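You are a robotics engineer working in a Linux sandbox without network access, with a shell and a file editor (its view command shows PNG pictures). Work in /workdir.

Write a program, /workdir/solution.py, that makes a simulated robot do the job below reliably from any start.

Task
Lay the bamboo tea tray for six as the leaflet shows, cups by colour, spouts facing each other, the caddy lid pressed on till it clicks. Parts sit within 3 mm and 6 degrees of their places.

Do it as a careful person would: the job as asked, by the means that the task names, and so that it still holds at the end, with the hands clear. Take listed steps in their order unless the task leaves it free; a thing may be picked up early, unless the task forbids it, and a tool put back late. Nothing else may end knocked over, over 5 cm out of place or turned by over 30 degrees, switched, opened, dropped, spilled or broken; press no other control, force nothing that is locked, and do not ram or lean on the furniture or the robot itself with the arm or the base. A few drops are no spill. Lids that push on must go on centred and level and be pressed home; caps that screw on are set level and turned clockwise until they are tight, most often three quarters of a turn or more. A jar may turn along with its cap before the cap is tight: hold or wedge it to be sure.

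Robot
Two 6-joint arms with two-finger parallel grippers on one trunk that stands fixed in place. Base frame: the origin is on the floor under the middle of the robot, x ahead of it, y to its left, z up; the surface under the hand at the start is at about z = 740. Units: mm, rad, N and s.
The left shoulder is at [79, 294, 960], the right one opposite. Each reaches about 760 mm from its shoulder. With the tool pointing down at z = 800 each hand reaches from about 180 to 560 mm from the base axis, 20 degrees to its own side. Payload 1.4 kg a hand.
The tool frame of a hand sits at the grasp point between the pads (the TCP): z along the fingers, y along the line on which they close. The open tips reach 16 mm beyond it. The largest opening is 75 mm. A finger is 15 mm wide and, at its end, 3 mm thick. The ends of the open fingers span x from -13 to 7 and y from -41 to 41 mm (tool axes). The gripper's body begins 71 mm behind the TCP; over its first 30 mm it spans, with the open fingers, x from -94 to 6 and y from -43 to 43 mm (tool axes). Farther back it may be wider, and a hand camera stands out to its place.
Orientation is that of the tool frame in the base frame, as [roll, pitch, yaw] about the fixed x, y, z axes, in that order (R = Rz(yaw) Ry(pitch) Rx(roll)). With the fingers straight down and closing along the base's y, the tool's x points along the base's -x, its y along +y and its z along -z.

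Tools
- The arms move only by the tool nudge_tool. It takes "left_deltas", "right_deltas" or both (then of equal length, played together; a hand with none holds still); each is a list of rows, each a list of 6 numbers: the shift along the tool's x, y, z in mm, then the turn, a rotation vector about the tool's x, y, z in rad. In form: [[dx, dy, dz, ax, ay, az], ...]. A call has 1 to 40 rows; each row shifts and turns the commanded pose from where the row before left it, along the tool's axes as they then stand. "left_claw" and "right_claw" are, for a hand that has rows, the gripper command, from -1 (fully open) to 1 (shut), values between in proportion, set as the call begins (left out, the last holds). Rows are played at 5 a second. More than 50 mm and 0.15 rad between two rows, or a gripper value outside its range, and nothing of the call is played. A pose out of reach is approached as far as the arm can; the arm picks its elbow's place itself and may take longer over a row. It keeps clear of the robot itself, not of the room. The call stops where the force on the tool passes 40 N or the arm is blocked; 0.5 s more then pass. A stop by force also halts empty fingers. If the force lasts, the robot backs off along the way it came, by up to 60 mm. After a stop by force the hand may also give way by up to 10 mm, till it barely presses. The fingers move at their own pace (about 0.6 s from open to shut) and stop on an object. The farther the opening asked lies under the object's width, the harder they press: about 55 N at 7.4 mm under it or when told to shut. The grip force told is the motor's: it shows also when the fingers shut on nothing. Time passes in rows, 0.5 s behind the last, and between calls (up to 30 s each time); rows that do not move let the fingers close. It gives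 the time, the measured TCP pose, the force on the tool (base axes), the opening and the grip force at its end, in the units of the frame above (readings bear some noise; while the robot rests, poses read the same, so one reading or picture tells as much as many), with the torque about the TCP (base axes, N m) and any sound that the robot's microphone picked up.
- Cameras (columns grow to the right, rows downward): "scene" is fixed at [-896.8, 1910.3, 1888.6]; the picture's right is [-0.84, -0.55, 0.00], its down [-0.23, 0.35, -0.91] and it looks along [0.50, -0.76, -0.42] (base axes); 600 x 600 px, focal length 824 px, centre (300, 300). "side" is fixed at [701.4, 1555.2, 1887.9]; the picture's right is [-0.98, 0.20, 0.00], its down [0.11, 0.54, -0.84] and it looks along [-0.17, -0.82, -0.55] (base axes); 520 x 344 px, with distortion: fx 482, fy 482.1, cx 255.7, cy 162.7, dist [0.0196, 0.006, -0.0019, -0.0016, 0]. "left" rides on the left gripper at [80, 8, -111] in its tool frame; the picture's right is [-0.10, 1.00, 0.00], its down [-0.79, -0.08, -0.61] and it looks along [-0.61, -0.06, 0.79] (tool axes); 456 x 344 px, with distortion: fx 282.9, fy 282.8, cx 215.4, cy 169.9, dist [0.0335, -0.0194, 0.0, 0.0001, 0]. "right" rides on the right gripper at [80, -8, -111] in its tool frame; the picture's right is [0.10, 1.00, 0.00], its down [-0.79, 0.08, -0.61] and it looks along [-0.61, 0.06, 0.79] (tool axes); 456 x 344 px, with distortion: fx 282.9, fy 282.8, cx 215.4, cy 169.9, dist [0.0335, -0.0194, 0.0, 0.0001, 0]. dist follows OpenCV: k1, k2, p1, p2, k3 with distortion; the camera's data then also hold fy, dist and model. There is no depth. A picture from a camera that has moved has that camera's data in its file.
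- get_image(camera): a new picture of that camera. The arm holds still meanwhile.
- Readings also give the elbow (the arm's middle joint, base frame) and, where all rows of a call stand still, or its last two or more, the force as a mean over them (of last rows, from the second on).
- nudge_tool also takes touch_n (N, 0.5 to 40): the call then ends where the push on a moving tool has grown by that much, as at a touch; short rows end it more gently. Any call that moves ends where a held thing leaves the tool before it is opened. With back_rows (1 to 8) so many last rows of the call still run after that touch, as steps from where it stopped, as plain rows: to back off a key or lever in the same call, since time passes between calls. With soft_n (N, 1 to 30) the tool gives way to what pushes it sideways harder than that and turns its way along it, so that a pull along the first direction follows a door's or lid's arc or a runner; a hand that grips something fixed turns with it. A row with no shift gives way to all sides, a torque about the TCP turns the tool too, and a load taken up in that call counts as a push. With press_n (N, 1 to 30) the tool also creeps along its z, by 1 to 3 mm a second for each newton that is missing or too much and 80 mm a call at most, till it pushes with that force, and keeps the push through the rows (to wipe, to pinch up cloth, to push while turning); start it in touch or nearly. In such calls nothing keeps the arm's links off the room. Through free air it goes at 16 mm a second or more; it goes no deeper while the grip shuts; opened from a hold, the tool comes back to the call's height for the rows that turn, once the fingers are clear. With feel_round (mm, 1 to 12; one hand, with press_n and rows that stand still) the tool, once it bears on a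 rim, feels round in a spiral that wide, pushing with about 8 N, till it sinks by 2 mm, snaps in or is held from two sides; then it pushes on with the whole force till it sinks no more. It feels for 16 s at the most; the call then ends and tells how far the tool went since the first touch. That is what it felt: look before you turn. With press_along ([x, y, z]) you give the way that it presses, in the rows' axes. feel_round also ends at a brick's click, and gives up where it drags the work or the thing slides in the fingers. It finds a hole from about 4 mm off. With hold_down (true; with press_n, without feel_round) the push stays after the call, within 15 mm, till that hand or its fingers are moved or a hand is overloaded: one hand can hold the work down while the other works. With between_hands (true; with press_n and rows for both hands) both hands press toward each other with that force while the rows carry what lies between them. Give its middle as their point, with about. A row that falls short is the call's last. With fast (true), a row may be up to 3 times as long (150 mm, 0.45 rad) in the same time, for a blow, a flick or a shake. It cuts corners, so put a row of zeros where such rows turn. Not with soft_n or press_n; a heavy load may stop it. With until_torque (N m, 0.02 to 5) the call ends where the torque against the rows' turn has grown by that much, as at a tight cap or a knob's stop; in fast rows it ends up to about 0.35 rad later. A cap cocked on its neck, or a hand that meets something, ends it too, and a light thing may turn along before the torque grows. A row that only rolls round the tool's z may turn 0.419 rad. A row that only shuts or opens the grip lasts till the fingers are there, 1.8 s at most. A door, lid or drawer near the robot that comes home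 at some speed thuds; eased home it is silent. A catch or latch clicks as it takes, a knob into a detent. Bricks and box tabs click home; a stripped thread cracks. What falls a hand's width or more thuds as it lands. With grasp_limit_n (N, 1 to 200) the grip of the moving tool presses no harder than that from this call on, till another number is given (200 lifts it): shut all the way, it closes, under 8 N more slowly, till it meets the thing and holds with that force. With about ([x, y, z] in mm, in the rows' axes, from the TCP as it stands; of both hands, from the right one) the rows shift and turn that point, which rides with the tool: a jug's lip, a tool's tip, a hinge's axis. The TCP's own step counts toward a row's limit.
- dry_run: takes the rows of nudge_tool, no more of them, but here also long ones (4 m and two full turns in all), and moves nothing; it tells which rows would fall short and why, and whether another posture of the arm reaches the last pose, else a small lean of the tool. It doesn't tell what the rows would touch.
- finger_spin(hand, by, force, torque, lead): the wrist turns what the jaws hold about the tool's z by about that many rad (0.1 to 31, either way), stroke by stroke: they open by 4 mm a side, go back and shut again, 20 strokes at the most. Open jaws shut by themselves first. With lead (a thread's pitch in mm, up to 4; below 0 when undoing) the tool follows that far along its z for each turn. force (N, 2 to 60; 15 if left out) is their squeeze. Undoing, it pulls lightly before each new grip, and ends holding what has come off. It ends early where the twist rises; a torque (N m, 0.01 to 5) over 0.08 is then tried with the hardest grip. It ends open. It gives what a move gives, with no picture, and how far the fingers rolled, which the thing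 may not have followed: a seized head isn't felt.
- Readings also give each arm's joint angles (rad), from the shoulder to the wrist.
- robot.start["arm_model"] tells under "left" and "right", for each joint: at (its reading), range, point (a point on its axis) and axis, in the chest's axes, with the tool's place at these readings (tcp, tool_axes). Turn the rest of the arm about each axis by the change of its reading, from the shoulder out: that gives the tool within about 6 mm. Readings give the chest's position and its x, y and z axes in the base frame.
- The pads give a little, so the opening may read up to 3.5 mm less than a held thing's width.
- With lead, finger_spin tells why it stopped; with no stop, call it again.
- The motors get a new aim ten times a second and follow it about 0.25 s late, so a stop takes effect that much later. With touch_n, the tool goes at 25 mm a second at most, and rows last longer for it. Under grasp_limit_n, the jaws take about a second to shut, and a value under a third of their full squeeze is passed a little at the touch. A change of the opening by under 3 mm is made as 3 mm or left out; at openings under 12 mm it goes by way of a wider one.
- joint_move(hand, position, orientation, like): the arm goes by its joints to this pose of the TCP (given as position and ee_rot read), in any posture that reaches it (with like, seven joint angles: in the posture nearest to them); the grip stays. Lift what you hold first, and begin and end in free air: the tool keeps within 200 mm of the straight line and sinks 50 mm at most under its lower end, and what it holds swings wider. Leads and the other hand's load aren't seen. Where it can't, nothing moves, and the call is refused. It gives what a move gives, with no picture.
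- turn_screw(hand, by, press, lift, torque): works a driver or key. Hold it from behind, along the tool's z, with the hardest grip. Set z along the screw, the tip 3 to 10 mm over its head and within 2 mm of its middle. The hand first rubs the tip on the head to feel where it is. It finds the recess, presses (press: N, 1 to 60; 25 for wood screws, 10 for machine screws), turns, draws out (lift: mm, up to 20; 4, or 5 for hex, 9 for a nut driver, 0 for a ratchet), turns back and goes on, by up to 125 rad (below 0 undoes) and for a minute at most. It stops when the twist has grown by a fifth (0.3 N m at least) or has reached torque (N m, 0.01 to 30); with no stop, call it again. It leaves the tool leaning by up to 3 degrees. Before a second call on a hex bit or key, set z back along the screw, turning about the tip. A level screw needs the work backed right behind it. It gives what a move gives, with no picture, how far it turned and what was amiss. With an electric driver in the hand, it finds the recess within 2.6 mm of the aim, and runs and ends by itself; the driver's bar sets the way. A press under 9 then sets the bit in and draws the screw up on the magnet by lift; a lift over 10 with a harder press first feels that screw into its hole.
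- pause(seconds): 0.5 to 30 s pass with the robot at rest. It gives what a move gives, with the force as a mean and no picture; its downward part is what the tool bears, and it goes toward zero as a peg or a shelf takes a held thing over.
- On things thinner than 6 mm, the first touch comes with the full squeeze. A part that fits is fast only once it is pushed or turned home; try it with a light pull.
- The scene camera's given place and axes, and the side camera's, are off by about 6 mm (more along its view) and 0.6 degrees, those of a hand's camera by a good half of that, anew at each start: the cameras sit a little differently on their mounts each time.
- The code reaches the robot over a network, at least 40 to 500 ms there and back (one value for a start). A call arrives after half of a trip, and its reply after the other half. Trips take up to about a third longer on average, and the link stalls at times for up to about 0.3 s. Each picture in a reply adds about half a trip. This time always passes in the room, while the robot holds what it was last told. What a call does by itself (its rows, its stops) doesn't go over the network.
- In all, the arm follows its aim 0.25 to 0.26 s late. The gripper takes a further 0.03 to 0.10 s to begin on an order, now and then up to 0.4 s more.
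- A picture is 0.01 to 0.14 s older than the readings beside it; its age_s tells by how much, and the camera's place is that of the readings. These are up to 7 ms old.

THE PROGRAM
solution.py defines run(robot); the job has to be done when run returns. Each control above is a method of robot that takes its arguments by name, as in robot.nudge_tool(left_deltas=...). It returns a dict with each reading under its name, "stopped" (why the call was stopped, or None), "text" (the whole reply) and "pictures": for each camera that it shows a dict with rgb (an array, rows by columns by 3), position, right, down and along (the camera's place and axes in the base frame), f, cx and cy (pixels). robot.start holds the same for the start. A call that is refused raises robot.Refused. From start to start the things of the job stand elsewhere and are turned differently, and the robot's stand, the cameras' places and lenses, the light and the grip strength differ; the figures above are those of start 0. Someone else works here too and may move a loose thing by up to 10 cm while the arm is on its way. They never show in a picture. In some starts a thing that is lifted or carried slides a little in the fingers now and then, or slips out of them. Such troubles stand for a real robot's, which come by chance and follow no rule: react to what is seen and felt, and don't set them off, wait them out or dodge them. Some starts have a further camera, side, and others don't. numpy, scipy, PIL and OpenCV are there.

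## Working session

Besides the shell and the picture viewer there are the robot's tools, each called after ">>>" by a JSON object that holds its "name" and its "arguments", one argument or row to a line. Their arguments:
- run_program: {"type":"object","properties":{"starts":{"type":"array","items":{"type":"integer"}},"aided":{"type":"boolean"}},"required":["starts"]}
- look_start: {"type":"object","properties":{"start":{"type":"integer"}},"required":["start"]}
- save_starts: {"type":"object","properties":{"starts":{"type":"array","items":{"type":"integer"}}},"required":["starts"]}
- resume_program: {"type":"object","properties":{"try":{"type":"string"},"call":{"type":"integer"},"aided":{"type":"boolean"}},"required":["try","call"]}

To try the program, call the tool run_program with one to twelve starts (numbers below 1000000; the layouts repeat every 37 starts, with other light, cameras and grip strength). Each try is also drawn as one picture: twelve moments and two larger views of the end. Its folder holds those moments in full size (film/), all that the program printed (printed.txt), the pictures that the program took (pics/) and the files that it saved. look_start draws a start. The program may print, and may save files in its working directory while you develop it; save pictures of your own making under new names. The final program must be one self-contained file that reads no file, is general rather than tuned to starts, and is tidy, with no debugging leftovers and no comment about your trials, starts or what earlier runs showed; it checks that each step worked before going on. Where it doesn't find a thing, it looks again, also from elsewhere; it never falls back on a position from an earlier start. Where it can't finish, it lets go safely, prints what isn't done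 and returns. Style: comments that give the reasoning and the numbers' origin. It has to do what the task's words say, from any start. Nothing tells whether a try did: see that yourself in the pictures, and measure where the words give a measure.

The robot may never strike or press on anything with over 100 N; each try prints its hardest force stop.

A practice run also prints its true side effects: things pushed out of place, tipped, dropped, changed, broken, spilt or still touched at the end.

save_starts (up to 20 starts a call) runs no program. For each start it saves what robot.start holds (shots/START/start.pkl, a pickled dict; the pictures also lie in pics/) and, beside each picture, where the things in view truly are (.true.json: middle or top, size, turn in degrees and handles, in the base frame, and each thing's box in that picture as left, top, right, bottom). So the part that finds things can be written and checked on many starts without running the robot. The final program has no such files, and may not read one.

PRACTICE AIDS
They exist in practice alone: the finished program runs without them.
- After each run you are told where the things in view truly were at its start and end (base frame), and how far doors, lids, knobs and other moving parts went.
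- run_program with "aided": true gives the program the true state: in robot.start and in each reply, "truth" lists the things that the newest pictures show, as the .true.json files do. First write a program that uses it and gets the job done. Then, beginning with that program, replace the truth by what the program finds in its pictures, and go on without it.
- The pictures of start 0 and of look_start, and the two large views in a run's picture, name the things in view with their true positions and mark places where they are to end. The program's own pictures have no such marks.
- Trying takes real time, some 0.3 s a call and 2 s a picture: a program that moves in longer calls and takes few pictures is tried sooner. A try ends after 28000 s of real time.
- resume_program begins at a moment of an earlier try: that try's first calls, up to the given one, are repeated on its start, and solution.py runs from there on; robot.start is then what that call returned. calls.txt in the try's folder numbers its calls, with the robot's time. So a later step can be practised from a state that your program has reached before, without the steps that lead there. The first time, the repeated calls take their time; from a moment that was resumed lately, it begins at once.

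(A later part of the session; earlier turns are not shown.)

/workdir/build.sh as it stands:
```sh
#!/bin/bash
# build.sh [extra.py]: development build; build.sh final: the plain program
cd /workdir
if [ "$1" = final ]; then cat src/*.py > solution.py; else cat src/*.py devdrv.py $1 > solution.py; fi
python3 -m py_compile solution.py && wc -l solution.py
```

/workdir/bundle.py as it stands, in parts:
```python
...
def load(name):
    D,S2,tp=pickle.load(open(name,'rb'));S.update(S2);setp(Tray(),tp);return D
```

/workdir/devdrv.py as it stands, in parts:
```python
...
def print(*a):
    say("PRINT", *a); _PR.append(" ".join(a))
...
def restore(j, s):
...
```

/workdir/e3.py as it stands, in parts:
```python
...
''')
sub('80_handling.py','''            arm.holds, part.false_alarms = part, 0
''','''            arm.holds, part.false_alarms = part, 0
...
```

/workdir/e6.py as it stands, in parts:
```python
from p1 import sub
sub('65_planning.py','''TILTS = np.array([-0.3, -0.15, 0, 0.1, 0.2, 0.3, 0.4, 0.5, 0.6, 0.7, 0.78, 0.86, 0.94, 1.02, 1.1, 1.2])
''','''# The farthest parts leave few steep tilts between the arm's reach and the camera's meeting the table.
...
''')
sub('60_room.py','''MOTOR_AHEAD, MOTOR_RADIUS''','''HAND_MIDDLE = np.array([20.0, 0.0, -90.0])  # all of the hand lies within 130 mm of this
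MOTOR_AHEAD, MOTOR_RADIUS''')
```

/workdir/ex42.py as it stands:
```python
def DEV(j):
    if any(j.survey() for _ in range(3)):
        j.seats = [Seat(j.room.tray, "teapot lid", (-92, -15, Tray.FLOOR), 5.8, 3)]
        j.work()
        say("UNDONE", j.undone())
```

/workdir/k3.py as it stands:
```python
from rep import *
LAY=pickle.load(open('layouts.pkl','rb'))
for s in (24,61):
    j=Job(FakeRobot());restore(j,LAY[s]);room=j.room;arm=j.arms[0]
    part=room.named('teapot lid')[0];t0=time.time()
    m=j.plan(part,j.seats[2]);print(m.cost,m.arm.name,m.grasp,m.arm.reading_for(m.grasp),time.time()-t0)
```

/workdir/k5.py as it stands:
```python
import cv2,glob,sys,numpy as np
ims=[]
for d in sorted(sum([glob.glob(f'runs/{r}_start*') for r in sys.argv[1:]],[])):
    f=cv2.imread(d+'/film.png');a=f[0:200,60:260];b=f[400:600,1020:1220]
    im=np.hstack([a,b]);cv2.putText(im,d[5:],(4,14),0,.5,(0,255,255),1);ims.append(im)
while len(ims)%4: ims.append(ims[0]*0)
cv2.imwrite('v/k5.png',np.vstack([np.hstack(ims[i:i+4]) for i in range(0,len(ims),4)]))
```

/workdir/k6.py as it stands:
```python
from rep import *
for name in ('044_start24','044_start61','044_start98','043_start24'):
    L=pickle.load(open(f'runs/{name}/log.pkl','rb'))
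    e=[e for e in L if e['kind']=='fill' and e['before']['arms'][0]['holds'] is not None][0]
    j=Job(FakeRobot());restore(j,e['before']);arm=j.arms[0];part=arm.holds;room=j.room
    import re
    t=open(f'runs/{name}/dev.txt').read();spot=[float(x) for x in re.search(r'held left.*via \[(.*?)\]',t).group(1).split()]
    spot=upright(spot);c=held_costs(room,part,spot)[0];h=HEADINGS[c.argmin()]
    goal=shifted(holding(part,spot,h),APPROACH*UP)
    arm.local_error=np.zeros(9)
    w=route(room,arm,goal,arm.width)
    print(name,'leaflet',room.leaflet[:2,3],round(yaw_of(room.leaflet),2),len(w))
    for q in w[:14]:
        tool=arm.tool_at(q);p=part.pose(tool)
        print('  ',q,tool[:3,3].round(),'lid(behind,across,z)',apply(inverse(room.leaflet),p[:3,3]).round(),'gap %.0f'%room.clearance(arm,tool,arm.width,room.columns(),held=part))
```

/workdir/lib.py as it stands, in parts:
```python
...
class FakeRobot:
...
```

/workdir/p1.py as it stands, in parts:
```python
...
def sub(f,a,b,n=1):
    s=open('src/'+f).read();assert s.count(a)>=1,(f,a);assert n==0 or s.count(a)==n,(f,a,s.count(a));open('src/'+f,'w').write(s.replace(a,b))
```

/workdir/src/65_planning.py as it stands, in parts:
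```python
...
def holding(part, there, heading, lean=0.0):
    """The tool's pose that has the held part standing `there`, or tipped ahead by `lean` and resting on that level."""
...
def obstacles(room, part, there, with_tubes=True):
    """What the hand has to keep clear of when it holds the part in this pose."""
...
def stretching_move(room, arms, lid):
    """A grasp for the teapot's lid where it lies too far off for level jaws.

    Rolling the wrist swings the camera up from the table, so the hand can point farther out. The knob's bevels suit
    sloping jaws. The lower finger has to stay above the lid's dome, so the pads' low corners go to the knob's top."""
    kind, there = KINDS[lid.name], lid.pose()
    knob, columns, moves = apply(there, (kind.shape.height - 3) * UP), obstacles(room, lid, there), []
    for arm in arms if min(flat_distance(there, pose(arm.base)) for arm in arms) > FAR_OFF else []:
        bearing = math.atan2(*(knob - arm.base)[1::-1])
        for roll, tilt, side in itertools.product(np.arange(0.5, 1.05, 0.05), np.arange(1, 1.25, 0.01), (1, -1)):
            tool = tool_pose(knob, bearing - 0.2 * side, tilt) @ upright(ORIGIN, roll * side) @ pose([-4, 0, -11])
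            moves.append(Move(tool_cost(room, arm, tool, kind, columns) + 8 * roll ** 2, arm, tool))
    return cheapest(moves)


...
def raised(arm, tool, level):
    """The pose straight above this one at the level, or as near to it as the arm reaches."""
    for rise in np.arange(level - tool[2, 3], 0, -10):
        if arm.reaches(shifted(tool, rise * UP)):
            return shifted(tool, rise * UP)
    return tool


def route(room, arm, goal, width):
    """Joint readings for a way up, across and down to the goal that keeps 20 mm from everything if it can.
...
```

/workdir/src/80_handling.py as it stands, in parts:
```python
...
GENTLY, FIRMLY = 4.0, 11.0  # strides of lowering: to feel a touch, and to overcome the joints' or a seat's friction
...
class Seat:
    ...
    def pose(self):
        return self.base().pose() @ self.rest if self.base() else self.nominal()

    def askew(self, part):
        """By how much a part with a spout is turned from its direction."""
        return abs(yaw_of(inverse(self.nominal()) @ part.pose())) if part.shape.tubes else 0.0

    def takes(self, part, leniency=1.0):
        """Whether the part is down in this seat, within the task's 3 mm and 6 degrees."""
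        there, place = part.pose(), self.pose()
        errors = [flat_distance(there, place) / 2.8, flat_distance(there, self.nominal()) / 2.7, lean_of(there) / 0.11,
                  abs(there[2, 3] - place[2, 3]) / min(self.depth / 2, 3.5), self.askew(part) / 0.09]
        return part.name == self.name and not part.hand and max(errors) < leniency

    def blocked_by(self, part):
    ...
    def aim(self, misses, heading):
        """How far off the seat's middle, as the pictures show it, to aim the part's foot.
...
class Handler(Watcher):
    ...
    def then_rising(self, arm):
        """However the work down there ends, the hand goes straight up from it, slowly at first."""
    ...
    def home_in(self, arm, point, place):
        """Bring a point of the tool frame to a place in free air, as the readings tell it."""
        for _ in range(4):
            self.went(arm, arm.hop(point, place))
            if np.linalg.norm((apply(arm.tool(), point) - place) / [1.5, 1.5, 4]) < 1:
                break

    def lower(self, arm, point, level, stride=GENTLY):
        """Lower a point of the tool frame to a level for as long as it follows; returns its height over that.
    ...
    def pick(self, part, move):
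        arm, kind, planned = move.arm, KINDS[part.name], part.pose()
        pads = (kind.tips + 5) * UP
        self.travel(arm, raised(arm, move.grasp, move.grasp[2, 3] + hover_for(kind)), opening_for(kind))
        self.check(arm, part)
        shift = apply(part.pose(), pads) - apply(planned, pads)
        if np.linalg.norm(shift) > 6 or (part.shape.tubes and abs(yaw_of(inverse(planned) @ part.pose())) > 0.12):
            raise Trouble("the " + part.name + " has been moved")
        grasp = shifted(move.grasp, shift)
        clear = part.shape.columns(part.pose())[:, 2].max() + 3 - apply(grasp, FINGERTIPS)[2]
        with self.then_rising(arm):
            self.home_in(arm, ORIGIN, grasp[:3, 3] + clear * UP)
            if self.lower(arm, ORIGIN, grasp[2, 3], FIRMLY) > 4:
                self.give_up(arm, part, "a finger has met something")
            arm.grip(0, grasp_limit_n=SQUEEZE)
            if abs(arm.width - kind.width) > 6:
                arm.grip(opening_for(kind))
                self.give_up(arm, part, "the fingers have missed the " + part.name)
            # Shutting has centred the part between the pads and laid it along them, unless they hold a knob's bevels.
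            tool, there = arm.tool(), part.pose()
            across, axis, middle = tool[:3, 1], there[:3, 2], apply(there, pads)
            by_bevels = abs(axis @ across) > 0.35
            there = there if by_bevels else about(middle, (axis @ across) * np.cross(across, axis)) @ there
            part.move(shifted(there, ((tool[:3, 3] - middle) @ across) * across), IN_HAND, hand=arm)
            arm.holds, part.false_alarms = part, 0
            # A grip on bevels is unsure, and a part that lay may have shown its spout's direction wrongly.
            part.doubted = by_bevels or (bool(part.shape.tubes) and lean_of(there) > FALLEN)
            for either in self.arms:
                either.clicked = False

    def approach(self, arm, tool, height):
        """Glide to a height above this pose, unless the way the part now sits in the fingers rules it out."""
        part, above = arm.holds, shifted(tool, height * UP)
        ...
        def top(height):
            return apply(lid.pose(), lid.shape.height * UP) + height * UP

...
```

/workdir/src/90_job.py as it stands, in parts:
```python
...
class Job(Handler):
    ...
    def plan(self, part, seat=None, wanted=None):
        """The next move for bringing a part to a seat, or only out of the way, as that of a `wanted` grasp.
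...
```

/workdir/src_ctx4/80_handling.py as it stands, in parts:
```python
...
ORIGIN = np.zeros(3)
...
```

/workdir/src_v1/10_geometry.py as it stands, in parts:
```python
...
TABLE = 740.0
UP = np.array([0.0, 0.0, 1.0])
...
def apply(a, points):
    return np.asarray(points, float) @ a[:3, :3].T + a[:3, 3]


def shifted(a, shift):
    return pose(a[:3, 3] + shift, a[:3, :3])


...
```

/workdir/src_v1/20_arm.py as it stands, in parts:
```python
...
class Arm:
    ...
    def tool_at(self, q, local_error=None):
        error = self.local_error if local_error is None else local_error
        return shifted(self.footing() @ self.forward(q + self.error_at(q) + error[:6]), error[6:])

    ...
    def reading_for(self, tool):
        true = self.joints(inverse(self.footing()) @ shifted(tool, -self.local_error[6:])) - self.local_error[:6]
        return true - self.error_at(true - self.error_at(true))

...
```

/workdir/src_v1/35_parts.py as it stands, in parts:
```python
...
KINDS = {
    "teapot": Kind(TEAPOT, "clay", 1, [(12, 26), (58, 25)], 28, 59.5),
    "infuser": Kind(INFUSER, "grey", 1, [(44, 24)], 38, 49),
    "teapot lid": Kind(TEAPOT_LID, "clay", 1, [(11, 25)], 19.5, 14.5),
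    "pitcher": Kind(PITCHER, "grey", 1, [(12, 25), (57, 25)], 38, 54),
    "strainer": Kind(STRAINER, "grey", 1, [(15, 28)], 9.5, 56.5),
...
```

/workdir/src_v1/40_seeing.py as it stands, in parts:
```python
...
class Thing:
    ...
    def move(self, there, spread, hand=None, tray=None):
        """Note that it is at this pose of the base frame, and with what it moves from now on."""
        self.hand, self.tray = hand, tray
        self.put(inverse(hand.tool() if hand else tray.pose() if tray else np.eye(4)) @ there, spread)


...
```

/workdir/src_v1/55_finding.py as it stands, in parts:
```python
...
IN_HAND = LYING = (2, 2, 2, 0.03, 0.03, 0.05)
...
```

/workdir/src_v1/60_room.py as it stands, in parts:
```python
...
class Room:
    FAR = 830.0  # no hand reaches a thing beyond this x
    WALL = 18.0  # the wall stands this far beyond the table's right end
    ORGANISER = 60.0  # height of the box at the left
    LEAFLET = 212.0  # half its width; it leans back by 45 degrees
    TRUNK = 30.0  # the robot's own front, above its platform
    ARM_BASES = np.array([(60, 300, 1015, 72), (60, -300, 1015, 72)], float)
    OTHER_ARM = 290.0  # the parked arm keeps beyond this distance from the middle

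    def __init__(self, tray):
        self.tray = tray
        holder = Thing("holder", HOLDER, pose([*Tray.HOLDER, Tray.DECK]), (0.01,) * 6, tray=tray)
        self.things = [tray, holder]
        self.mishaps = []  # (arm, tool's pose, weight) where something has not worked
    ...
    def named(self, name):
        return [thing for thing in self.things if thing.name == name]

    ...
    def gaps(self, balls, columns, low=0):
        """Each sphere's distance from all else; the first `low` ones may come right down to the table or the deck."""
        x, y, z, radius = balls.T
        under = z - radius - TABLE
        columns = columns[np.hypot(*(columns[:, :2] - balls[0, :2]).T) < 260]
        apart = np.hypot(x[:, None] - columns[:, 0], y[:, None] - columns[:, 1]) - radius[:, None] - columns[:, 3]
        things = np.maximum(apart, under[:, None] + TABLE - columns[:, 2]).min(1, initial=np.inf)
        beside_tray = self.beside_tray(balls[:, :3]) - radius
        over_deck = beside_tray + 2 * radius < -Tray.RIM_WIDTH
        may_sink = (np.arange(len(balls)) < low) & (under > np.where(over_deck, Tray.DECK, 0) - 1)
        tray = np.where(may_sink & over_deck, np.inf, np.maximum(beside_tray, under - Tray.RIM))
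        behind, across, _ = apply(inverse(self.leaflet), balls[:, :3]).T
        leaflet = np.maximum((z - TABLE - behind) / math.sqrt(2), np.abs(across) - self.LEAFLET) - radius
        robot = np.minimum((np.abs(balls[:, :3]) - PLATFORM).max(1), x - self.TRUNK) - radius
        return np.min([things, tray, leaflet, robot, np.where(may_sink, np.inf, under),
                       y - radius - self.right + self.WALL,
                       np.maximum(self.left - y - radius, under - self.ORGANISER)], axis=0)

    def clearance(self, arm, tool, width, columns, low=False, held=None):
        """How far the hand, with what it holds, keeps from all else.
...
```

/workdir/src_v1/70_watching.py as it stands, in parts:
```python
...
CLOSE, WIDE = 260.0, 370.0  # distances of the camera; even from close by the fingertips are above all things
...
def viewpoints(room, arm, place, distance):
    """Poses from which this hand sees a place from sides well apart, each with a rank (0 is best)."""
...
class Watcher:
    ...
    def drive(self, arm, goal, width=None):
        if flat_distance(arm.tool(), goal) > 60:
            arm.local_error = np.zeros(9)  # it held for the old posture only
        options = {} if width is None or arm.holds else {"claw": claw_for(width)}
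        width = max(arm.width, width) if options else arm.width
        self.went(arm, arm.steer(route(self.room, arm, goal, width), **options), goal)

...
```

```bash
cd /workdir && python3 - <<'E'
from p1 import sub
sub('60_room.py','''    LEAFLET = 212.0  # half its width; it leans back by 45 degrees
''','''    LEAFLET, SLANT = 215.0, 0.52  # half its width, with some mm to spare, and how far it leans back (seen in pictures)
''')
sub('60_room.py','''        leaflet = np.maximum((z - TABLE - behind) / math.sqrt(2), np.abs(across) - self.LEAFLET) - radius
''','''        before = (z - TABLE) * math.sin(self.SLANT) - behind * math.cos(self.SLANT)
        leaflet = np.maximum(before, np.abs(across) - self.LEAFLET) - radius
''')
sub('60_room.py','''    LEAFLET, SLANT = 215.0, 0.52  # half its width, with some mm to spare, and how far it leans back (seen in pictures)
''','''    LEAFLET, SLANT = 212.0, 0.52  # half its width, and how far it leans back (fitted to its corners in pictures)
''')
sub('65_planning.py','''    sloping jaws. The lower finger has to stay above the lid's dome, so the pads' low corners go to the knob's top."""
    kind, there = KINDS[lid.name], lid.pose()
    knob, columns, moves = apply(there, (kind.shape.height - 3) * UP), obstacles(room, lid, there), []
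''','''    sloping jaws. It is taken by the pads' low corners, with the lower finger resting on the lid's dome."""
    kind, there = KINDS[lid.name], lid.pose()
    knob, columns, moves = apply(there, (kind.tips + 5) * UP), obstacles(room, lid, there), []
''')
sub('65_planning.py','pose([-4, 0, -11])','pose([-4, 0, -12])')
sub('80_handling.py','''        with self.then_rising(arm):
            self.home_in(arm, ORIGIN, grasp[:3, 3] + clear * UP)
            if self.lower(arm, ORIGIN, grasp[2, 3], FIRMLY) > 4:
''','''        by_bevels = abs(planned[:3, 2] @ grasp[:3, 1]) > 0.35  # the lid's dome then holds the hand up by 3 or 4 mm
        with self.then_rising(arm):
            self.home_in(arm, ORIGIN, grasp[:3, 3] + clear * UP)
            if self.lower(arm, ORIGIN, grasp[2, 3], FIRMLY) > (7 if by_bevels else 4):
''')
sub('80_handling.py','''            by_bevels = abs(axis @ across) > 0.35
''','')
sub('80_handling.py','''                  abs(there[2, 3] - place[2, 3]) / min(self.depth / 2, 3.5), self.askew(part) / 0.09]
        return part.name == self.name and not part.hand and max(errors) < leniency
''','''                  abs(there[2, 3] - place[2, 3]) / min(self.depth / 2, 3.5)]
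        return part.name == self.name and not part.hand and max(errors) < leniency and self.askew(part) < 0.09
''')
E
python3 k6.py | cut -c1-140 | head -62; python3 k3.py
```

```text
044_start24 leaflet [ 708. -100.] 0.03 29
   [-0.15  1.36  0.8  -0.2   0.18 -0.86] [781. 191. 810.] lid(behind,across,z) [ 86. 285.  40.] gap 24
   [-0.15  1.33  0.8  -0.18  0.18 -0.86] [781. 191. 822.] lid(behind,across,z) [ 86. 285.  52.] gap 24
   [-0.15  1.29  0.81 -0.15  0.18 -0.86] [781. 191. 841.] lid(behind,across,z) [ 86. 285.  71.] gap 41
   [-0.15  1.25  0.8  -0.1   0.18 -0.86] [781. 191. 865.] lid(behind,across,z) [ 86. 285.  95.] gap 48
   [-0.15  1.22  0.78 -0.05  0.18 -0.86] [781. 191. 884.] lid(behind,across,z) [ 86. 285. 114.] gap 48
   [-0.15  1.21  0.76 -0.01  0.18 -0.86] [781. 191. 896.] lid(behind,across,z) [ 86. 285. 126.] gap 48
   [-0.15  1.2   0.75  0.    0.18 -0.86] [781. 191. 901.] lid(behind,across,z) [ 86. 285. 131.] gap 48
   [-0.15  1.19  0.77 -0.    0.18 -0.86] [779. 186. 904.] lid(behind,across,z) [ 84. 280. 134.] gap 43
   [-0.17  1.15  0.8  -0.    0.17 -0.86] [773. 174. 912.] lid(behind,across,z) [ 77. 268. 142.] gap 31
   [-0.19  1.1   0.86 -0.01  0.17 -0.86] [763. 156. 925.] lid(behind,across,z) [ 67. 250. 155.] gap 13
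   [-0.23  1.03  0.93 -0.01  0.15 -0.85] [749. 133. 941.] lid(behind,across,z) [ 52. 228. 171.] gap 31
   [-0.26  0.96  1.   -0.02  0.14 -0.85] [733. 112. 954.] lid(behind,across,z) [ 35. 207. 184.] gap 52
   [-0.29  0.9   1.07 -0.03  0.13 -0.85] [716.  92. 966.] lid(behind,across,z) [ 17. 187. 196.] gap 73
   [-0.32  0.84  1.14 -0.04  0.12 -0.84] [698.  72. 975.] lid(behind,across,z) [ -1. 168. 205.] gap 93
044_start61 leaflet [708. -96.] 0.03 32
   [-0.19  1.34  0.8  -0.15  0.18 -0.77] [771. 167. 812.] lid(behind,across,z) [ 77. 257.  40.] gap 10
   [-0.19  1.31  0.8  -0.13  0.18 -0.77] [771. 167. 824.] lid(behind,across,z) [ 77. 257.  53.] gap 20
   [-0.18  1.27  0.8  -0.09  0.18 -0.77] [771. 167. 844.] lid(behind,across,z) [ 77. 257.  73.] gap 20
   [-0.18  1.23  0.78 -0.03  0.18 -0.77] [771. 167. 869.] lid(behind,across,z) [ 77. 257.  98.] gap 20
   [-0.18  1.2   0.74  0.04  0.18 -0.77] [771. 167. 894.] lid(behind,across,z) [ 77. 257. 123.] gap 20
   [-0.18  1.18  0.69  0.11  0.18 -0.77] [771. 167. 914.] lid(behind,across,z) [ 77. 257. 143.] gap 20
   [-0.18  1.18  0.65  0.15  0.18 -0.77] [771. 167. 927.] lid(behind,across,z) [ 77. 257. 155.] gap 20
   [-0.18  1.18  0.63  0.17  0.18 -0.77] [771. 167. 932.] lid(behind,across,z) [ 77. 257. 160.] gap 20
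   [-0.19  1.17  0.64  0.17  0.18 -0.77] [769. 163. 935.] lid(behind,across,z) [ 75. 253. 164.] gap 16
   [-0.2   1.13  0.68  0.17  0.18 -0.77] [764. 153. 943.] lid(behind,across,z) [ 69. 243. 172.] gap 16
   [-0.23  1.08  0.73  0.17  0.17 -0.76] [754. 137. 956.] lid(behind,across,z) [ 58. 228. 185.] gap 32
   [-0.26  1.01  0.8   0.17  0.17 -0.76] [740. 119. 971.] lid(behind,across,z) [ 44. 210. 199.] gap 52
   [-0.28  0.95  0.87  0.16  0.16 -0.76] [725. 101. 984.] lid(behind,across,z) [ 28. 192. 213.] gap 72
   [-0.31  0.89  0.93  0.15  0.15 -0.76] [709.  84. 996.] lid(behind,across,z) [ 12. 176. 225.] gap 92
044_start98 leaflet [708. -96.] 0.03 23
   [-0.17  1.31  0.83 -0.16 -0.18  0.89] [772. 183. 819.] lid(behind,across,z) [ 82. 279.  44.] gap 32
   [-0.17  1.28  0.83 -0.13 -0.18  0.89] [772. 183. 831.] lid(behind,across,z) [ 82. 279.  56.] gap 35
   [-0.17  1.25  0.83 -0.09 -0.18  0.89] [772. 183. 850.] lid(behind,across,z) [ 82. 279.  76.] gap 35
   [-0.17  1.21  0.8  -0.03 -0.18  0.89] [772. 183. 874.] lid(behind,across,z) [ 82. 279. 100.] gap 40
   [-0.17  1.18  0.76  0.04 -0.18  0.89] [772. 183. 898.] lid(behind,across,z) [ 82. 279. 124.] gap 42
   [-0.17  1.16  0.72  0.1  -0.18  0.89] [772. 183. 918.] lid(behind,across,z) [ 82. 279. 143.] gap 42
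   [-0.17  1.16  0.68  0.14 -0.18  0.89] [772. 183. 930.] lid(behind,across,z) [ 82. 279. 155.] gap 42
   [-0.17  1.16  0.66  0.16 -0.18  0.89] [772. 183. 935.] lid(behind,across,z) [ 82. 279. 160.] gap 42
   [-0.18  1.15  0.68  0.16 -0.16  0.88] [769. 176. 935.] lid(behind,across,z) [ 79. 272. 160.] gap 35
   [-0.22  1.11  0.73  0.15 -0.12  0.86] [760. 159. 934.] lid(behind,across,z) [ 68. 255. 159.] gap 18
   [-0.27  1.06  0.82  0.13 -0.05  0.82] [743. 133. 934.] lid(behind,across,z) [ 51. 230. 159.] gap 25
   [-0.34  1.    0.92  0.11  0.04  0.76] [720. 102. 933.] lid(behind,across,z) [ 25. 200. 158.] gap 46
   [-0.41  0.94  1.03  0.08  0.12  0.71] [694.  75. 933.] lid(behind,across,z) [ -3. 174. 158.] gap 70
   [-0.48  0.87  1.13  0.06  0.21  0.66] [665.  51. 932.] lid(behind,across,z) [-33. 151. 157.] gap 74
043_start24 leaflet [708. -96.] 0.03 34
   [-0.16  1.35  0.79 -0.15  0.18 -0.82] [774. 184. 805.] lid(behind,across,z) [ 80. 264.  38.] gap 15
   [-0.16  1.32  0.8  -0.12  0.18 -0.82] [774. 184. 819.] lid(behind,across,z) [ 80. 264.  52.] gap 21
   [-0.16  1.28  0.8  -0.08  0.18 -0.82] [774. 184. 840.] lid(behind,across,z) [ 80. 264.  73.] gap 30
   [-0.16  1.24  0.78 -0.02  0.18 -0.82] [774. 184. 867.] lid(behind,across,z) [ 80. 264. 100.] gap 30
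   [-0.16  1.2   0.73  0.06  0.18 -0.82] [774. 184. 894.] lid(behind,across,z) [ 80. 264. 127.] gap 30
   [-0.16  1.19  0.68  0.13  0.18 -0.82] [774. 184. 915.] lid(behind,across,z) [ 80. 264. 148.] gap 30
   [-0.16  1.18  0.63  0.18  0.18 -0.82] [774. 184. 929.] lid(behind,across,z) [ 80. 264. 162.] gap 30
   [-0.16  1.18  0.61  0.2   0.18 -0.82] [774. 184. 934.] lid(behind,across,z) [ 80. 264. 167.] gap 30
   [-0.16  1.17  0.63  0.2   0.18 -0.81] [772. 181. 937.] lid(behind,across,z) [ 78. 261. 170.] gap 27
   [-0.18  1.14  0.66  0.2   0.18 -0.81] [766. 173. 945.] lid(behind,across,z) [ 72. 253. 178.] gap 19
   [-0.2   1.08  0.71  0.21  0.19 -0.79] [757. 160. 958.] lid(behind,across,z) [ 61. 241. 191.] gap 28
   [-0.22  1.01  0.78  0.22  0.19 -0.77] [743. 145. 973.] lid(behind,across,z) [ 46. 227. 205.] gap 48
   [-0.25  0.94  0.84  0.22  0.2  -0.76] [728. 131. 987.] lid(behind,across,z) [ 31. 214. 219.] gap 69
   [-0.28  0.88  0.91  0.23  0.21 -0.74] [712. 118. 999.] lid(behind,across,z) [ 14. 201. 231.] gap 89
10.18942316851278 left [[ -0.26  -0.33   0.91 776.99]
 [ -0.73   0.69   0.03 183.11]
 [ -0.63  -0.65  -0.42 772.02]
 [  0.     0.     0.     1.  ]] [-0.16  1.46  0.71 -0.17  0.18 -0.82] 7.431094408035278
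10.103877149720596 left [[ -0.26  -0.33   0.91 776.56]
 [ -0.73   0.69   0.03 183.06]
 [ -0.63  -0.65  -0.42 772.02]
 [  0.     0.     0.     1.  ]] [-0.16  1.46  0.72 -0.18  0.18 -0.82] 7.5365309715271
```

```bash
cd /workdir && python3 - <<'E'
from p1 import sub
sub('80_handling.py','''            for either in self.arms:
                either.clicked = False
''','''            for either in self.arms:
                either.clicked = False
        if by_bevels:  # it lay far out, where a swing to the side would pass close by the leaflet
            self.drive(arm, shifted(arm.aim(), (arm.base - arm.aim()[:3, 3]) * [0.15, 0.15, 0]))
''')
E
cat > k9.py <<'E'
from rep import *
def show(tag,room,arm,goal,width):
    w=route(room,arm,goal,width);T=[arm.tool_at(q) for q in w];g=[room.clearance(arm,t,width,room.columns(),held=arm.holds) for t in T]
    keep=room.leaflet;room.leaflet=shifted(keep,[2000,0,0]);g2=[room.clearance(arm,t,width,room.columns(),held=arm.holds) for t in T];room.leaflet=keep
    lg=[a for a,b in zip(g,g2) if a<b]
    print(tag,len(w),'gaps',np.round(g).astype(int).tolist(),'leaflet min',round(min(lg)) if lg else None,'top',round(max(t[2,3] for t in T)));arm.q=arm.goal=w[-1]
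for name in ('044_start24','044_start61','044_start98'):
    L=pickle.load(open(f'runs/{name}/log.pkl','rb'))
    e=[e for e in L if e['kind']=='fill' and e['seat']==2][0]
    j=Job(FakeRobot());restore(j,e['before']);arm=j.arms[0];room=j.room;part=room.named('teapot lid')[0];arm.local_error=np.zeros(9)
    m=stretching_move(room,j.arms,part);print(name,arm.reading_for(m.grasp))
    show(' to lid',room,arm,raised(arm,m.grasp,m.grasp[2,3]+45),28.5)
    q=arm.q
    for _,t in viewpoints(room,arm,apply(part.pose(),25*UP),CLOSE): show('  view',room,arm,t,75)
    arm.q=arm.goal=arm.reading_for(shifted(m.grasp,3*UP));arm.width=14.4;part.move(part.pose(),IN_HAND,hand=arm);arm.holds=part;part.doubted=True
    arm.q=arm.goal=arm.reading_for(shifted(m.grasp,45*UP))
    show(' draw in',room,arm,shifted(arm.aim(),(arm.base-arm.aim()[:3,3])*[.15,.15,0]),14.4)
    m=j.plan(part,j.seats[2]);print(m.cost,m.spot[:3,3],m.lean)
    show(' to spot',room,arm,shifted(holding(part,m.spot,m.heading,m.lean),15*UP),14.4)
E
python3 k9.py
```

```text
044_start24 [-0.16  1.46  0.72 -0.18  0.18 -0.82]
 to lid 27 gaps [40, 45, 50, 53, 52, 51, 48, 45, 45, 47, 50, 44, 38, 35, 35, 29, 18, 28, 38, 45, 45, 45, 45, 43, 37, 24, 20] leaflet min 18 top 890
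  view 20 gaps [20, 27, 29, 32, 35, 35, 35, 35, 34, 34, 34, 45, 60, 73, 81, 89, 78, 70, 70, 71] leaflet min 29 top 919
 draw in 16 gaps [24, 35, 41, 41, 41, 41, 42, 43, 44, 47, 40, 28, 23, 22, 22, 21] leaflet min 41 top 887
5.691589831074006 [ 425.67 -100.33  762.01] 0.0
 to spot 15 gaps [21, 22, 23, 36, 33, 37, 31, 31, 31, 31, 45, 78, 80, 83, 85] leaflet min None top 886
044_start61 [-0.16  1.45  0.73 -0.18  0.18 -0.82]
 to lid 29 gaps [39, 50, 63, 74, 78, 77, 76, 73, 70, 67, 68, 69, 68, 63, 58, 52, 40, 30, 26, 37, 44, 45, 44, 44, 41, 39, 35, 24, 20] leaflet min 26 top 915
  view 20 gaps [20, 25, 27, 28, 31, 31, 31, 31, 31, 31, 33, 46, 61, 73, 81, 89, 77, 69, 70, 71] leaflet min 25 top 919
 draw in 16 gaps [24, 35, 37, 37, 37, 37, 38, 39, 40, 43, 39, 28, 23, 22, 22, 21] leaflet min 37 top 887
5.6963404638495785 [ 425.57 -100.3   762.01] 0.0
 to spot 15 gaps [21, 21, 23, 37, 33, 36, 31, 31, 31, 31, 45, 79, 80, 83, 85] leaflet min None top 886
044_start98 [-0.16  1.44  0.74 -0.19  0.18 -0.82]
 to lid 29 gaps [40, 51, 63, 74, 78, 77, 76, 73, 70, 67, 68, 70, 68, 63, 58, 52, 40, 30, 26, 37, 44, 45, 44, 44, 42, 40, 36, 24, 20] leaflet min 26 top 915
  view 20 gaps [20, 25, 28, 28, 31, 32, 32, 32, 32, 31, 33, 46, 61, 73, 81, 89, 76, 69, 70, 71] leaflet min 25 top 919
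 draw in 16 gaps [24, 35, 38, 38, 38, 38, 38, 39, 41, 43, 38, 28, 23, 22, 22, 21] leaflet min 38 top 887
5.68087209283345 [ 425.72 -100.01  761.98] 0.0
 to spot 15 gaps [21, 22, 23, 36, 33, 37, 31, 31, 31, 31, 45, 78, 80, 83, 85] leaflet min None top 886
```

```bash
cd /workdir && (nohup nice -n 19 python3 plansim.py 20 2 12 16 23 10 19 6 17 21 5 18 11 4 7 9 8 22 15 13 3 1 0 14 24 > ps2.txt 2>&1 &) ; ./build.sh ex42.py; awk 'length>120' src/*.py
```

```text
2700 solution.py
```

>>> {"name": "run_program", "arguments": {
  "starts": [24,61,135,172]
}}

```text
start 24: the program ran to its end; ended at 220 s after 95 calls; force stops 0; side effects: none; picture: runs/045_start24/film.png
truly, at the start (base frame, mm): bamboo tea tray middle [481.0, -51.0, 759.0], turned -88.0 degrees; cup stand middle [360.0, 175.0, 748.0], turned -50.0 degrees; green tea cup middle [446.0, -379.0, 758.0], turned -60.0 degrees; cup stand middle [427.0, -283.0, 748.0], turned -165.0 degrees; white tea cup middle [449.0, 249.0, 758.0], turned 68.0 degrees; cup stand middle [471.0, 156.0, 748.0], turned -90.0 degrees; blue tea cup middle [525.0, -337.0, 758.0], turned -91.0 degrees; cup stand middle [343.0, -463.0, 748.0], turned 90.0 degrees; blue tea cup middle [533.0, 245.0, 758.0], turned -90.0 degrees; cup stand middle [735.0, 326.0, 748.0], turned -150.0 degrees; green tea cup middle [329.0, -349.0, 758.0], turned -77.0 degrees; cup stand middle [717.0, -411.0, 748.0], turned 22.0 degrees; white tea cup middle [332.0, 292.0, 758.0], turned -110.0 degrees; clay teapot middle [444.0, 355.0, 771.0], turned -19.0 degrees; tea infuser middle [558.0, 332.0, 762.0], turned 33.0 degrees; teapot lid middle [785.0, 182.0, 755.0], turned 100.0 degrees
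truly, at the end (base frame, mm): bamboo tea tray middle [481.0, -51.0, 759.0], turned -88.0 degrees; cup stand middle [360.0, 175.0, 748.0], turned -50.0 degrees; green tea cup middle [446.0, -379.0, 758.0], turned -60.0 degrees; cup stand middle [427.0, -283.0, 748.0], turned -165.0 degrees; white tea cup middle [449.0, 249.0, 758.0], turned 68.0 degrees; cup stand middle [471.0, 156.0, 748.0], turned -90.0 degrees; blue tea cup middle [525.0, -337.0, 758.0], turned -91.0 degrees; cup stand middle [343.0, -463.0, 748.0], turned 90.0 degrees; blue tea cup middle [533.0, 245.0, 758.0], turned -90.0 degrees; cup stand middle [735.0, 326.0, 748.0], turned -150.0 degrees; green tea cup middle [329.0, -349.0, 758.0], turned -77.0 degrees; cup stand middle [717.0, -411.0, 748.0], turned 22.0 degrees; white tea cup middle [332.0, 292.0, 758.0], turned -110.0 degrees; clay teapot middle [444.0, 355.0, 771.0], turned -19.0 degrees; tea infuser middle [558.0, 332.0, 762.0], turned 33.0 degrees; teapot lid middle [464.0, 40.0, 771.0], turned 68.0 degrees
t=220 troubles -1 []

start 61: the program ran to its end; ended at 304 s after 108 calls; force stops 0; side effects: none; picture: runs/045_start61/film.png
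truly, at the start (base frame, mm): bamboo tea tray middle [481.0, -51.0, 759.0], turned -88.0 degrees; cup stand middle [360.0, 175.0, 748.0], turned -50.0 degrees; green tea cup middle [446.0, -379.0, 758.0], turned -60.0 degrees; cup stand middle [427.0, -283.0, 748.0], turned -165.0 degrees; white tea cup middle [449.0, 249.0, 758.0], turned 68.0 degrees; cup stand middle [471.0, 156.0, 748.0], turned -90.0 degrees; blue tea cup middle [525.0, -337.0, 758.0], turned -91.0 degrees; cup stand middle [343.0, -463.0, 748.0], turned 90.0 degrees; blue tea cup middle [533.0, 245.0, 758.0], turned -90.0 degrees; cup stand middle [735.0, 326.0, 748.0], turned -150.0 degrees; green tea cup middle [329.0, -349.0, 758.0], turned -77.0 degrees; cup stand middle [717.0, -411.0, 748.0], turned 22.0 degrees; white tea cup middle [332.0, 292.0, 758.0], turned -110.0 degrees; clay teapot middle [444.0, 355.0, 771.0], turned -19.0 degrees; tea infuser middle [558.0, 332.0, 762.0], turned 33.0 degrees; teapot lid middle [785.0, 182.0, 755.0], turned 100.0 degrees
truly, at the end (base frame, mm): bamboo tea tray middle [481.0, -51.0, 759.0], turned -88.0 degrees; cup stand middle [360.0, 175.0, 748.0], turned -50.0 degrees; green tea cup middle [446.0, -379.0, 758.0], turned -60.0 degrees; cup stand middle [427.0, -283.0, 748.0], turned -165.0 degrees; white tea cup middle [449.0, 249.0, 758.0], turned 68.0 degrees; cup stand middle [471.0, 156.0, 748.0], turned -90.0 degrees; blue tea cup middle [525.0, -337.0, 758.0], turned -91.0 degrees; cup stand middle [343.0, -463.0, 748.0], turned 90.0 degrees; blue tea cup middle [533.0, 245.0, 758.0], turned -90.0 degrees; cup stand middle [735.0, 326.0, 748.0], turned -150.0 degrees; green tea cup middle [329.0, -349.0, 758.0], turned -77.0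 degrees; cup stand middle [717.0, -411.0, 748.0], turned 22.0 degrees; white tea cup middle [332.0, 292.0, 758.0], turned -110.0 degrees; clay teapot middle [444.0, 355.0, 771.0], turned -19.0 degrees; tea infuser middle [558.0, 332.0, 762.0], turned 33.0 degrees; teapot lid middle [463.0, 40.0, 771.0], turned 172.0 degrees
t=303 troubles 1 ['Trying again, as the teapot lid has been moved.']

start 135: the program ran to its end; ended at 214 s after 91 calls; force stops 0; side effects: none; picture: runs/045_start135/film.png
truly, at the start (base frame, mm): bamboo tea tray middle [481.0, -51.0, 759.0], turned -88.0 degrees; cup stand middle [360.0, 175.0, 748.0], turned -50.0 degrees; green tea cup middle [446.0, -379.0, 758.0], turned -60.0 degrees; cup stand middle [427.0, -283.0, 748.0], turned -165.0 degrees; white tea cup middle [449.0, 249.0, 758.0], turned 68.0 degrees; cup stand middle [471.0, 156.0, 748.0], turned -90.0 degrees; blue tea cup middle [525.0, -337.0, 758.0], turned -91.0 degrees; cup stand middle [343.0, -463.0, 748.0], turned 90.0 degrees; blue tea cup middle [533.0, 245.0, 758.0], turned -90.0 degrees; cup stand middle [735.0, 326.0, 748.0], turned -150.0 degrees; green tea cup middle [329.0, -349.0, 758.0], turned -77.0 degrees; cup stand middle [717.0, -411.0, 748.0], turned 22.0 degrees; white tea cup middle [332.0, 292.0, 758.0], turned -110.0 degrees; clay teapot middle [444.0, 355.0, 771.0], turned -19.0 degrees; tea infuser middle [558.0, 332.0, 762.0], turned 33.0 degrees; teapot lid middle [785.0, 182.0, 755.0], turned 100.0 degrees
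truly, at the end (base frame, mm): bamboo tea tray middle [481.0, -51.0, 759.0], turned -88.0 degrees; cup stand middle [360.0, 175.0, 748.0], turned -50.0 degrees; green tea cup middle [446.0, -379.0, 758.0], turned -60.0 degrees; cup stand middle [427.0, -283.0, 748.0], turned -165.0 degrees; white tea cup middle [449.0, 249.0, 758.0], turned 68.0 degrees; cup stand middle [471.0, 156.0, 748.0], turned -90.0 degrees; blue tea cup middle [525.0, -337.0, 758.0], turned -91.0 degrees; cup stand middle [343.0, -463.0, 748.0], turned 90.0 degrees; blue tea cup middle [533.0, 245.0, 758.0], turned -90.0 degrees; cup stand middle [735.0, 326.0, 748.0], turned -150.0 degrees; green tea cup middle [329.0, -349.0, 758.0], turned -77.0 degrees; cup stand middle [717.0, -411.0, 748.0], turned 22.0 degrees; white tea cup middle [332.0, 292.0, 758.0], turned -110.0 degrees; clay teapot middle [444.0, 355.0, 771.0], turned -19.0 degrees; tea infuser middle [558.0, 332.0, 762.0], turned 33.0 degrees; teapot lid middle [464.0, 41.0, 771.0], turned 61.0 degrees
t=214 troubles -1 []

start 172: the program ran to its end; ended at 190 s after 92 calls; force stops 0; side effects: none; picture: runs/045_start172/film.png
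truly, at the start (base frame, mm): bamboo tea tray middle [481.0, -51.0, 759.0], turned -88.0 degrees; cup stand middle [360.0, 175.0, 748.0], turned -50.0 degrees; green tea cup middle [446.0, -379.0, 758.0], turned -60.0 degrees; cup stand middle [427.0, -283.0, 748.0], turned -165.0 degrees; white tea cup middle [449.0, 249.0, 758.0], turned 68.0 degrees; cup stand middle [471.0, 156.0, 748.0], turned -90.0 degrees; blue tea cup middle [525.0, -337.0, 758.0], turned -91.0 degrees; cup stand middle [343.0, -463.0, 748.0], turned 90.0 degrees; blue tea cup middle [533.0, 245.0, 758.0], turned -90.0 degrees; cup stand middle [735.0, 326.0, 748.0], turned -150.0 degrees; green tea cup middle [329.0, -349.0, 758.0], turned -77.0 degrees; cup stand middle [717.0, -411.0, 748.0], turned 22.0 degrees; white tea cup middle [332.0, 292.0, 758.0], turned -110.0 degrees; clay teapot middle [444.0, 355.0, 771.0], turned -19.0 degrees; tea infuser middle [558.0, 332.0, 762.0], turned 33.0 degrees; teapot lid middle [785.0, 182.0, 755.0], turned 100.0 degrees
truly, at the end (base frame, mm): bamboo tea tray middle [481.0, -51.0, 759.0], turned -88.0 degrees; cup stand middle [360.0, 175.0, 748.0], turned -50.0 degrees; cup stand middle [427.0, -283.0, 748.0], turned -165.0 degrees; white tea cup middle [449.0, 249.0, 758.0], turned 68.0 degrees; cup stand middle [471.0, 156.0, 748.0], turned -90.0 degrees; blue tea cup middle [525.0, -337.0, 758.0], turned -91.0 degrees; cup stand middle [343.0, -463.0, 748.0], turned 90.0 degrees; blue tea cup middle [533.0, 245.0, 758.0], turned -90.0 degrees; cup stand middle [735.0, 326.0, 748.0], turned -150.0 degrees; green tea cup middle [329.0, -349.0, 758.0], turned -77.0 degrees; cup stand middle [717.0, -411.0, 748.0], turned 22.0 degrees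; white tea cup middle [332.0, 292.0, 758.0], turned -110.0 degrees; clay teapot middle [444.0, 355.0, 771.0], turned -19.0 degrees; tea infuser middle [558.0, 332.0, 762.0], turned 33.0 degrees; teapot lid middle [464.0, 40.0, 771.0], turned 61.0 degrees; tea strainer middle [569.0, -460.0, 749.0], turned 11.0 degrees
t=190 troubles -1 []
```

```bash
cd /workdir; cat ps2.txt | tail -50; pgrep -af plansim; ls; python3 k5.py 045
```

```text
20 moves 21 ok   59s
2 moves 21 ok   65s
12 moves 23 ok  blue cup[664 309] c103 t0.60 e0.96 via; teapot lid[755 233] c8 t0.99 e0.74; pitcher[ 664 -479] c7 t0.80 e1.01 via 219s
16 moves 22 ok  caddy[ 613 -221] c3 t0.40 e0.94 via; caddy lid[ 640 -369] c4 t0.50 e0.97 via; brush[589 228] c5 t0.60 e1.60; stand[710 205] c4 t0.75 e0.90 137s
23 moves 21 ok   109s
__pycache__
a18.py
base.py
build.sh
bundle.py
c0.pkl
c1.py
c2.py
c3.py
c4.py
c5.py
c6.py
cal.pkl
chk.py
d1.pkl
d2.pkl
d3.pkl
d4.pkl
d5.pkl
d6.pkl
d7.pkl
devdrv.py
dv.py
e1.py
e2.py
e3.py
e4.py
e5.py
e6.py
e7.py
e8.py
e9.py
ev.py
ex16.py
ex18.py
ex27.py
ex28.py
ex29.py
ex33.py
ex35.py
ex36.py
ex41.py
ex42.py
ex43.py
f1.py
f10.py
f2.py
f3.py
f4.py
f5.py
f6.py
f7.py
f8.py
f9.py
final_v1.py
found.pkl
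found0.pkl
found1.pkl
g1.py
g10.py
g2.py
g3.py
g4.py
g5.py
g6.py
g7.py
g8.py
g9.py
h10.py
h11.py
h12.py
h13.py
h14.py
h15.py
h2.py
h2_0.pkl
h2_1.pkl
h3.py
h4.py
h5.py
h6.py
h7.py
h8.py
h9.py
hs.py
i1.py
i10.py
i2.py
i3.py
i4.py
i5.py
i6.py
i7.py
i8.py
i9.py
j1.py
k1.py
k2.py
k3.py
k4.py
k5.py
k6.py
k7.py
k8.py
k9.py
kin.py
layouts.pkl
lf.py
lib.py
mklay.py
mksnap.py
mont.py
o0.txt
o1.txt
o2.txt
old_35.py
ortho.py
p1.py
p10.py
p11.py
p12.py
p2.py
p3.py
p4.py
p5.py
p6.py
p7.py
p8.py
p9.py
pics
plansim.py
ps2.txt
rep.py
runs
seg.sh
shapes.pkl
shapes0.py
shots
sm.sh
sm2.sh
smoke.py
snap.py
solution.py
src
src_ctx10
src_ctx11
src_ctx12
src_ctx13
src_ctx14
src_ctx3
src_ctx4
src_ctx5
src_ctx6
src_ctx8
src_ctx9
src_drag
src_v1
start0
t1.py
t10.py
t11.py
t12.py
t2.py
t3.py
t4.py
t5.py
t6.py
t7.py
t8.py
t9.py
tr.py
u1.py
u10.py
u11.py
u12.py
u13.py
u14.py
u2.py
u3.py
u4.py
u5.py
u6.py
u7.py
u8.py
u9.py
v
w1.py
w10.py
w11.py
w12.py
w13.py
w14.py
w15.py
w16.py
w17.py
w2.py
w3.py
w4.py
w5.py
w6.py
w7.py
w8.py
w9.py
x0.pkl
x1.py
x2.py
x3.py
x4.py
x5.py
x6.py
x7.py
x8.py
x9.py
y1.py
y2.py
y3.py
y4.py
z1.py
z2.py
z3.py
z4.py
z5.py
z6.py
z7.py
```

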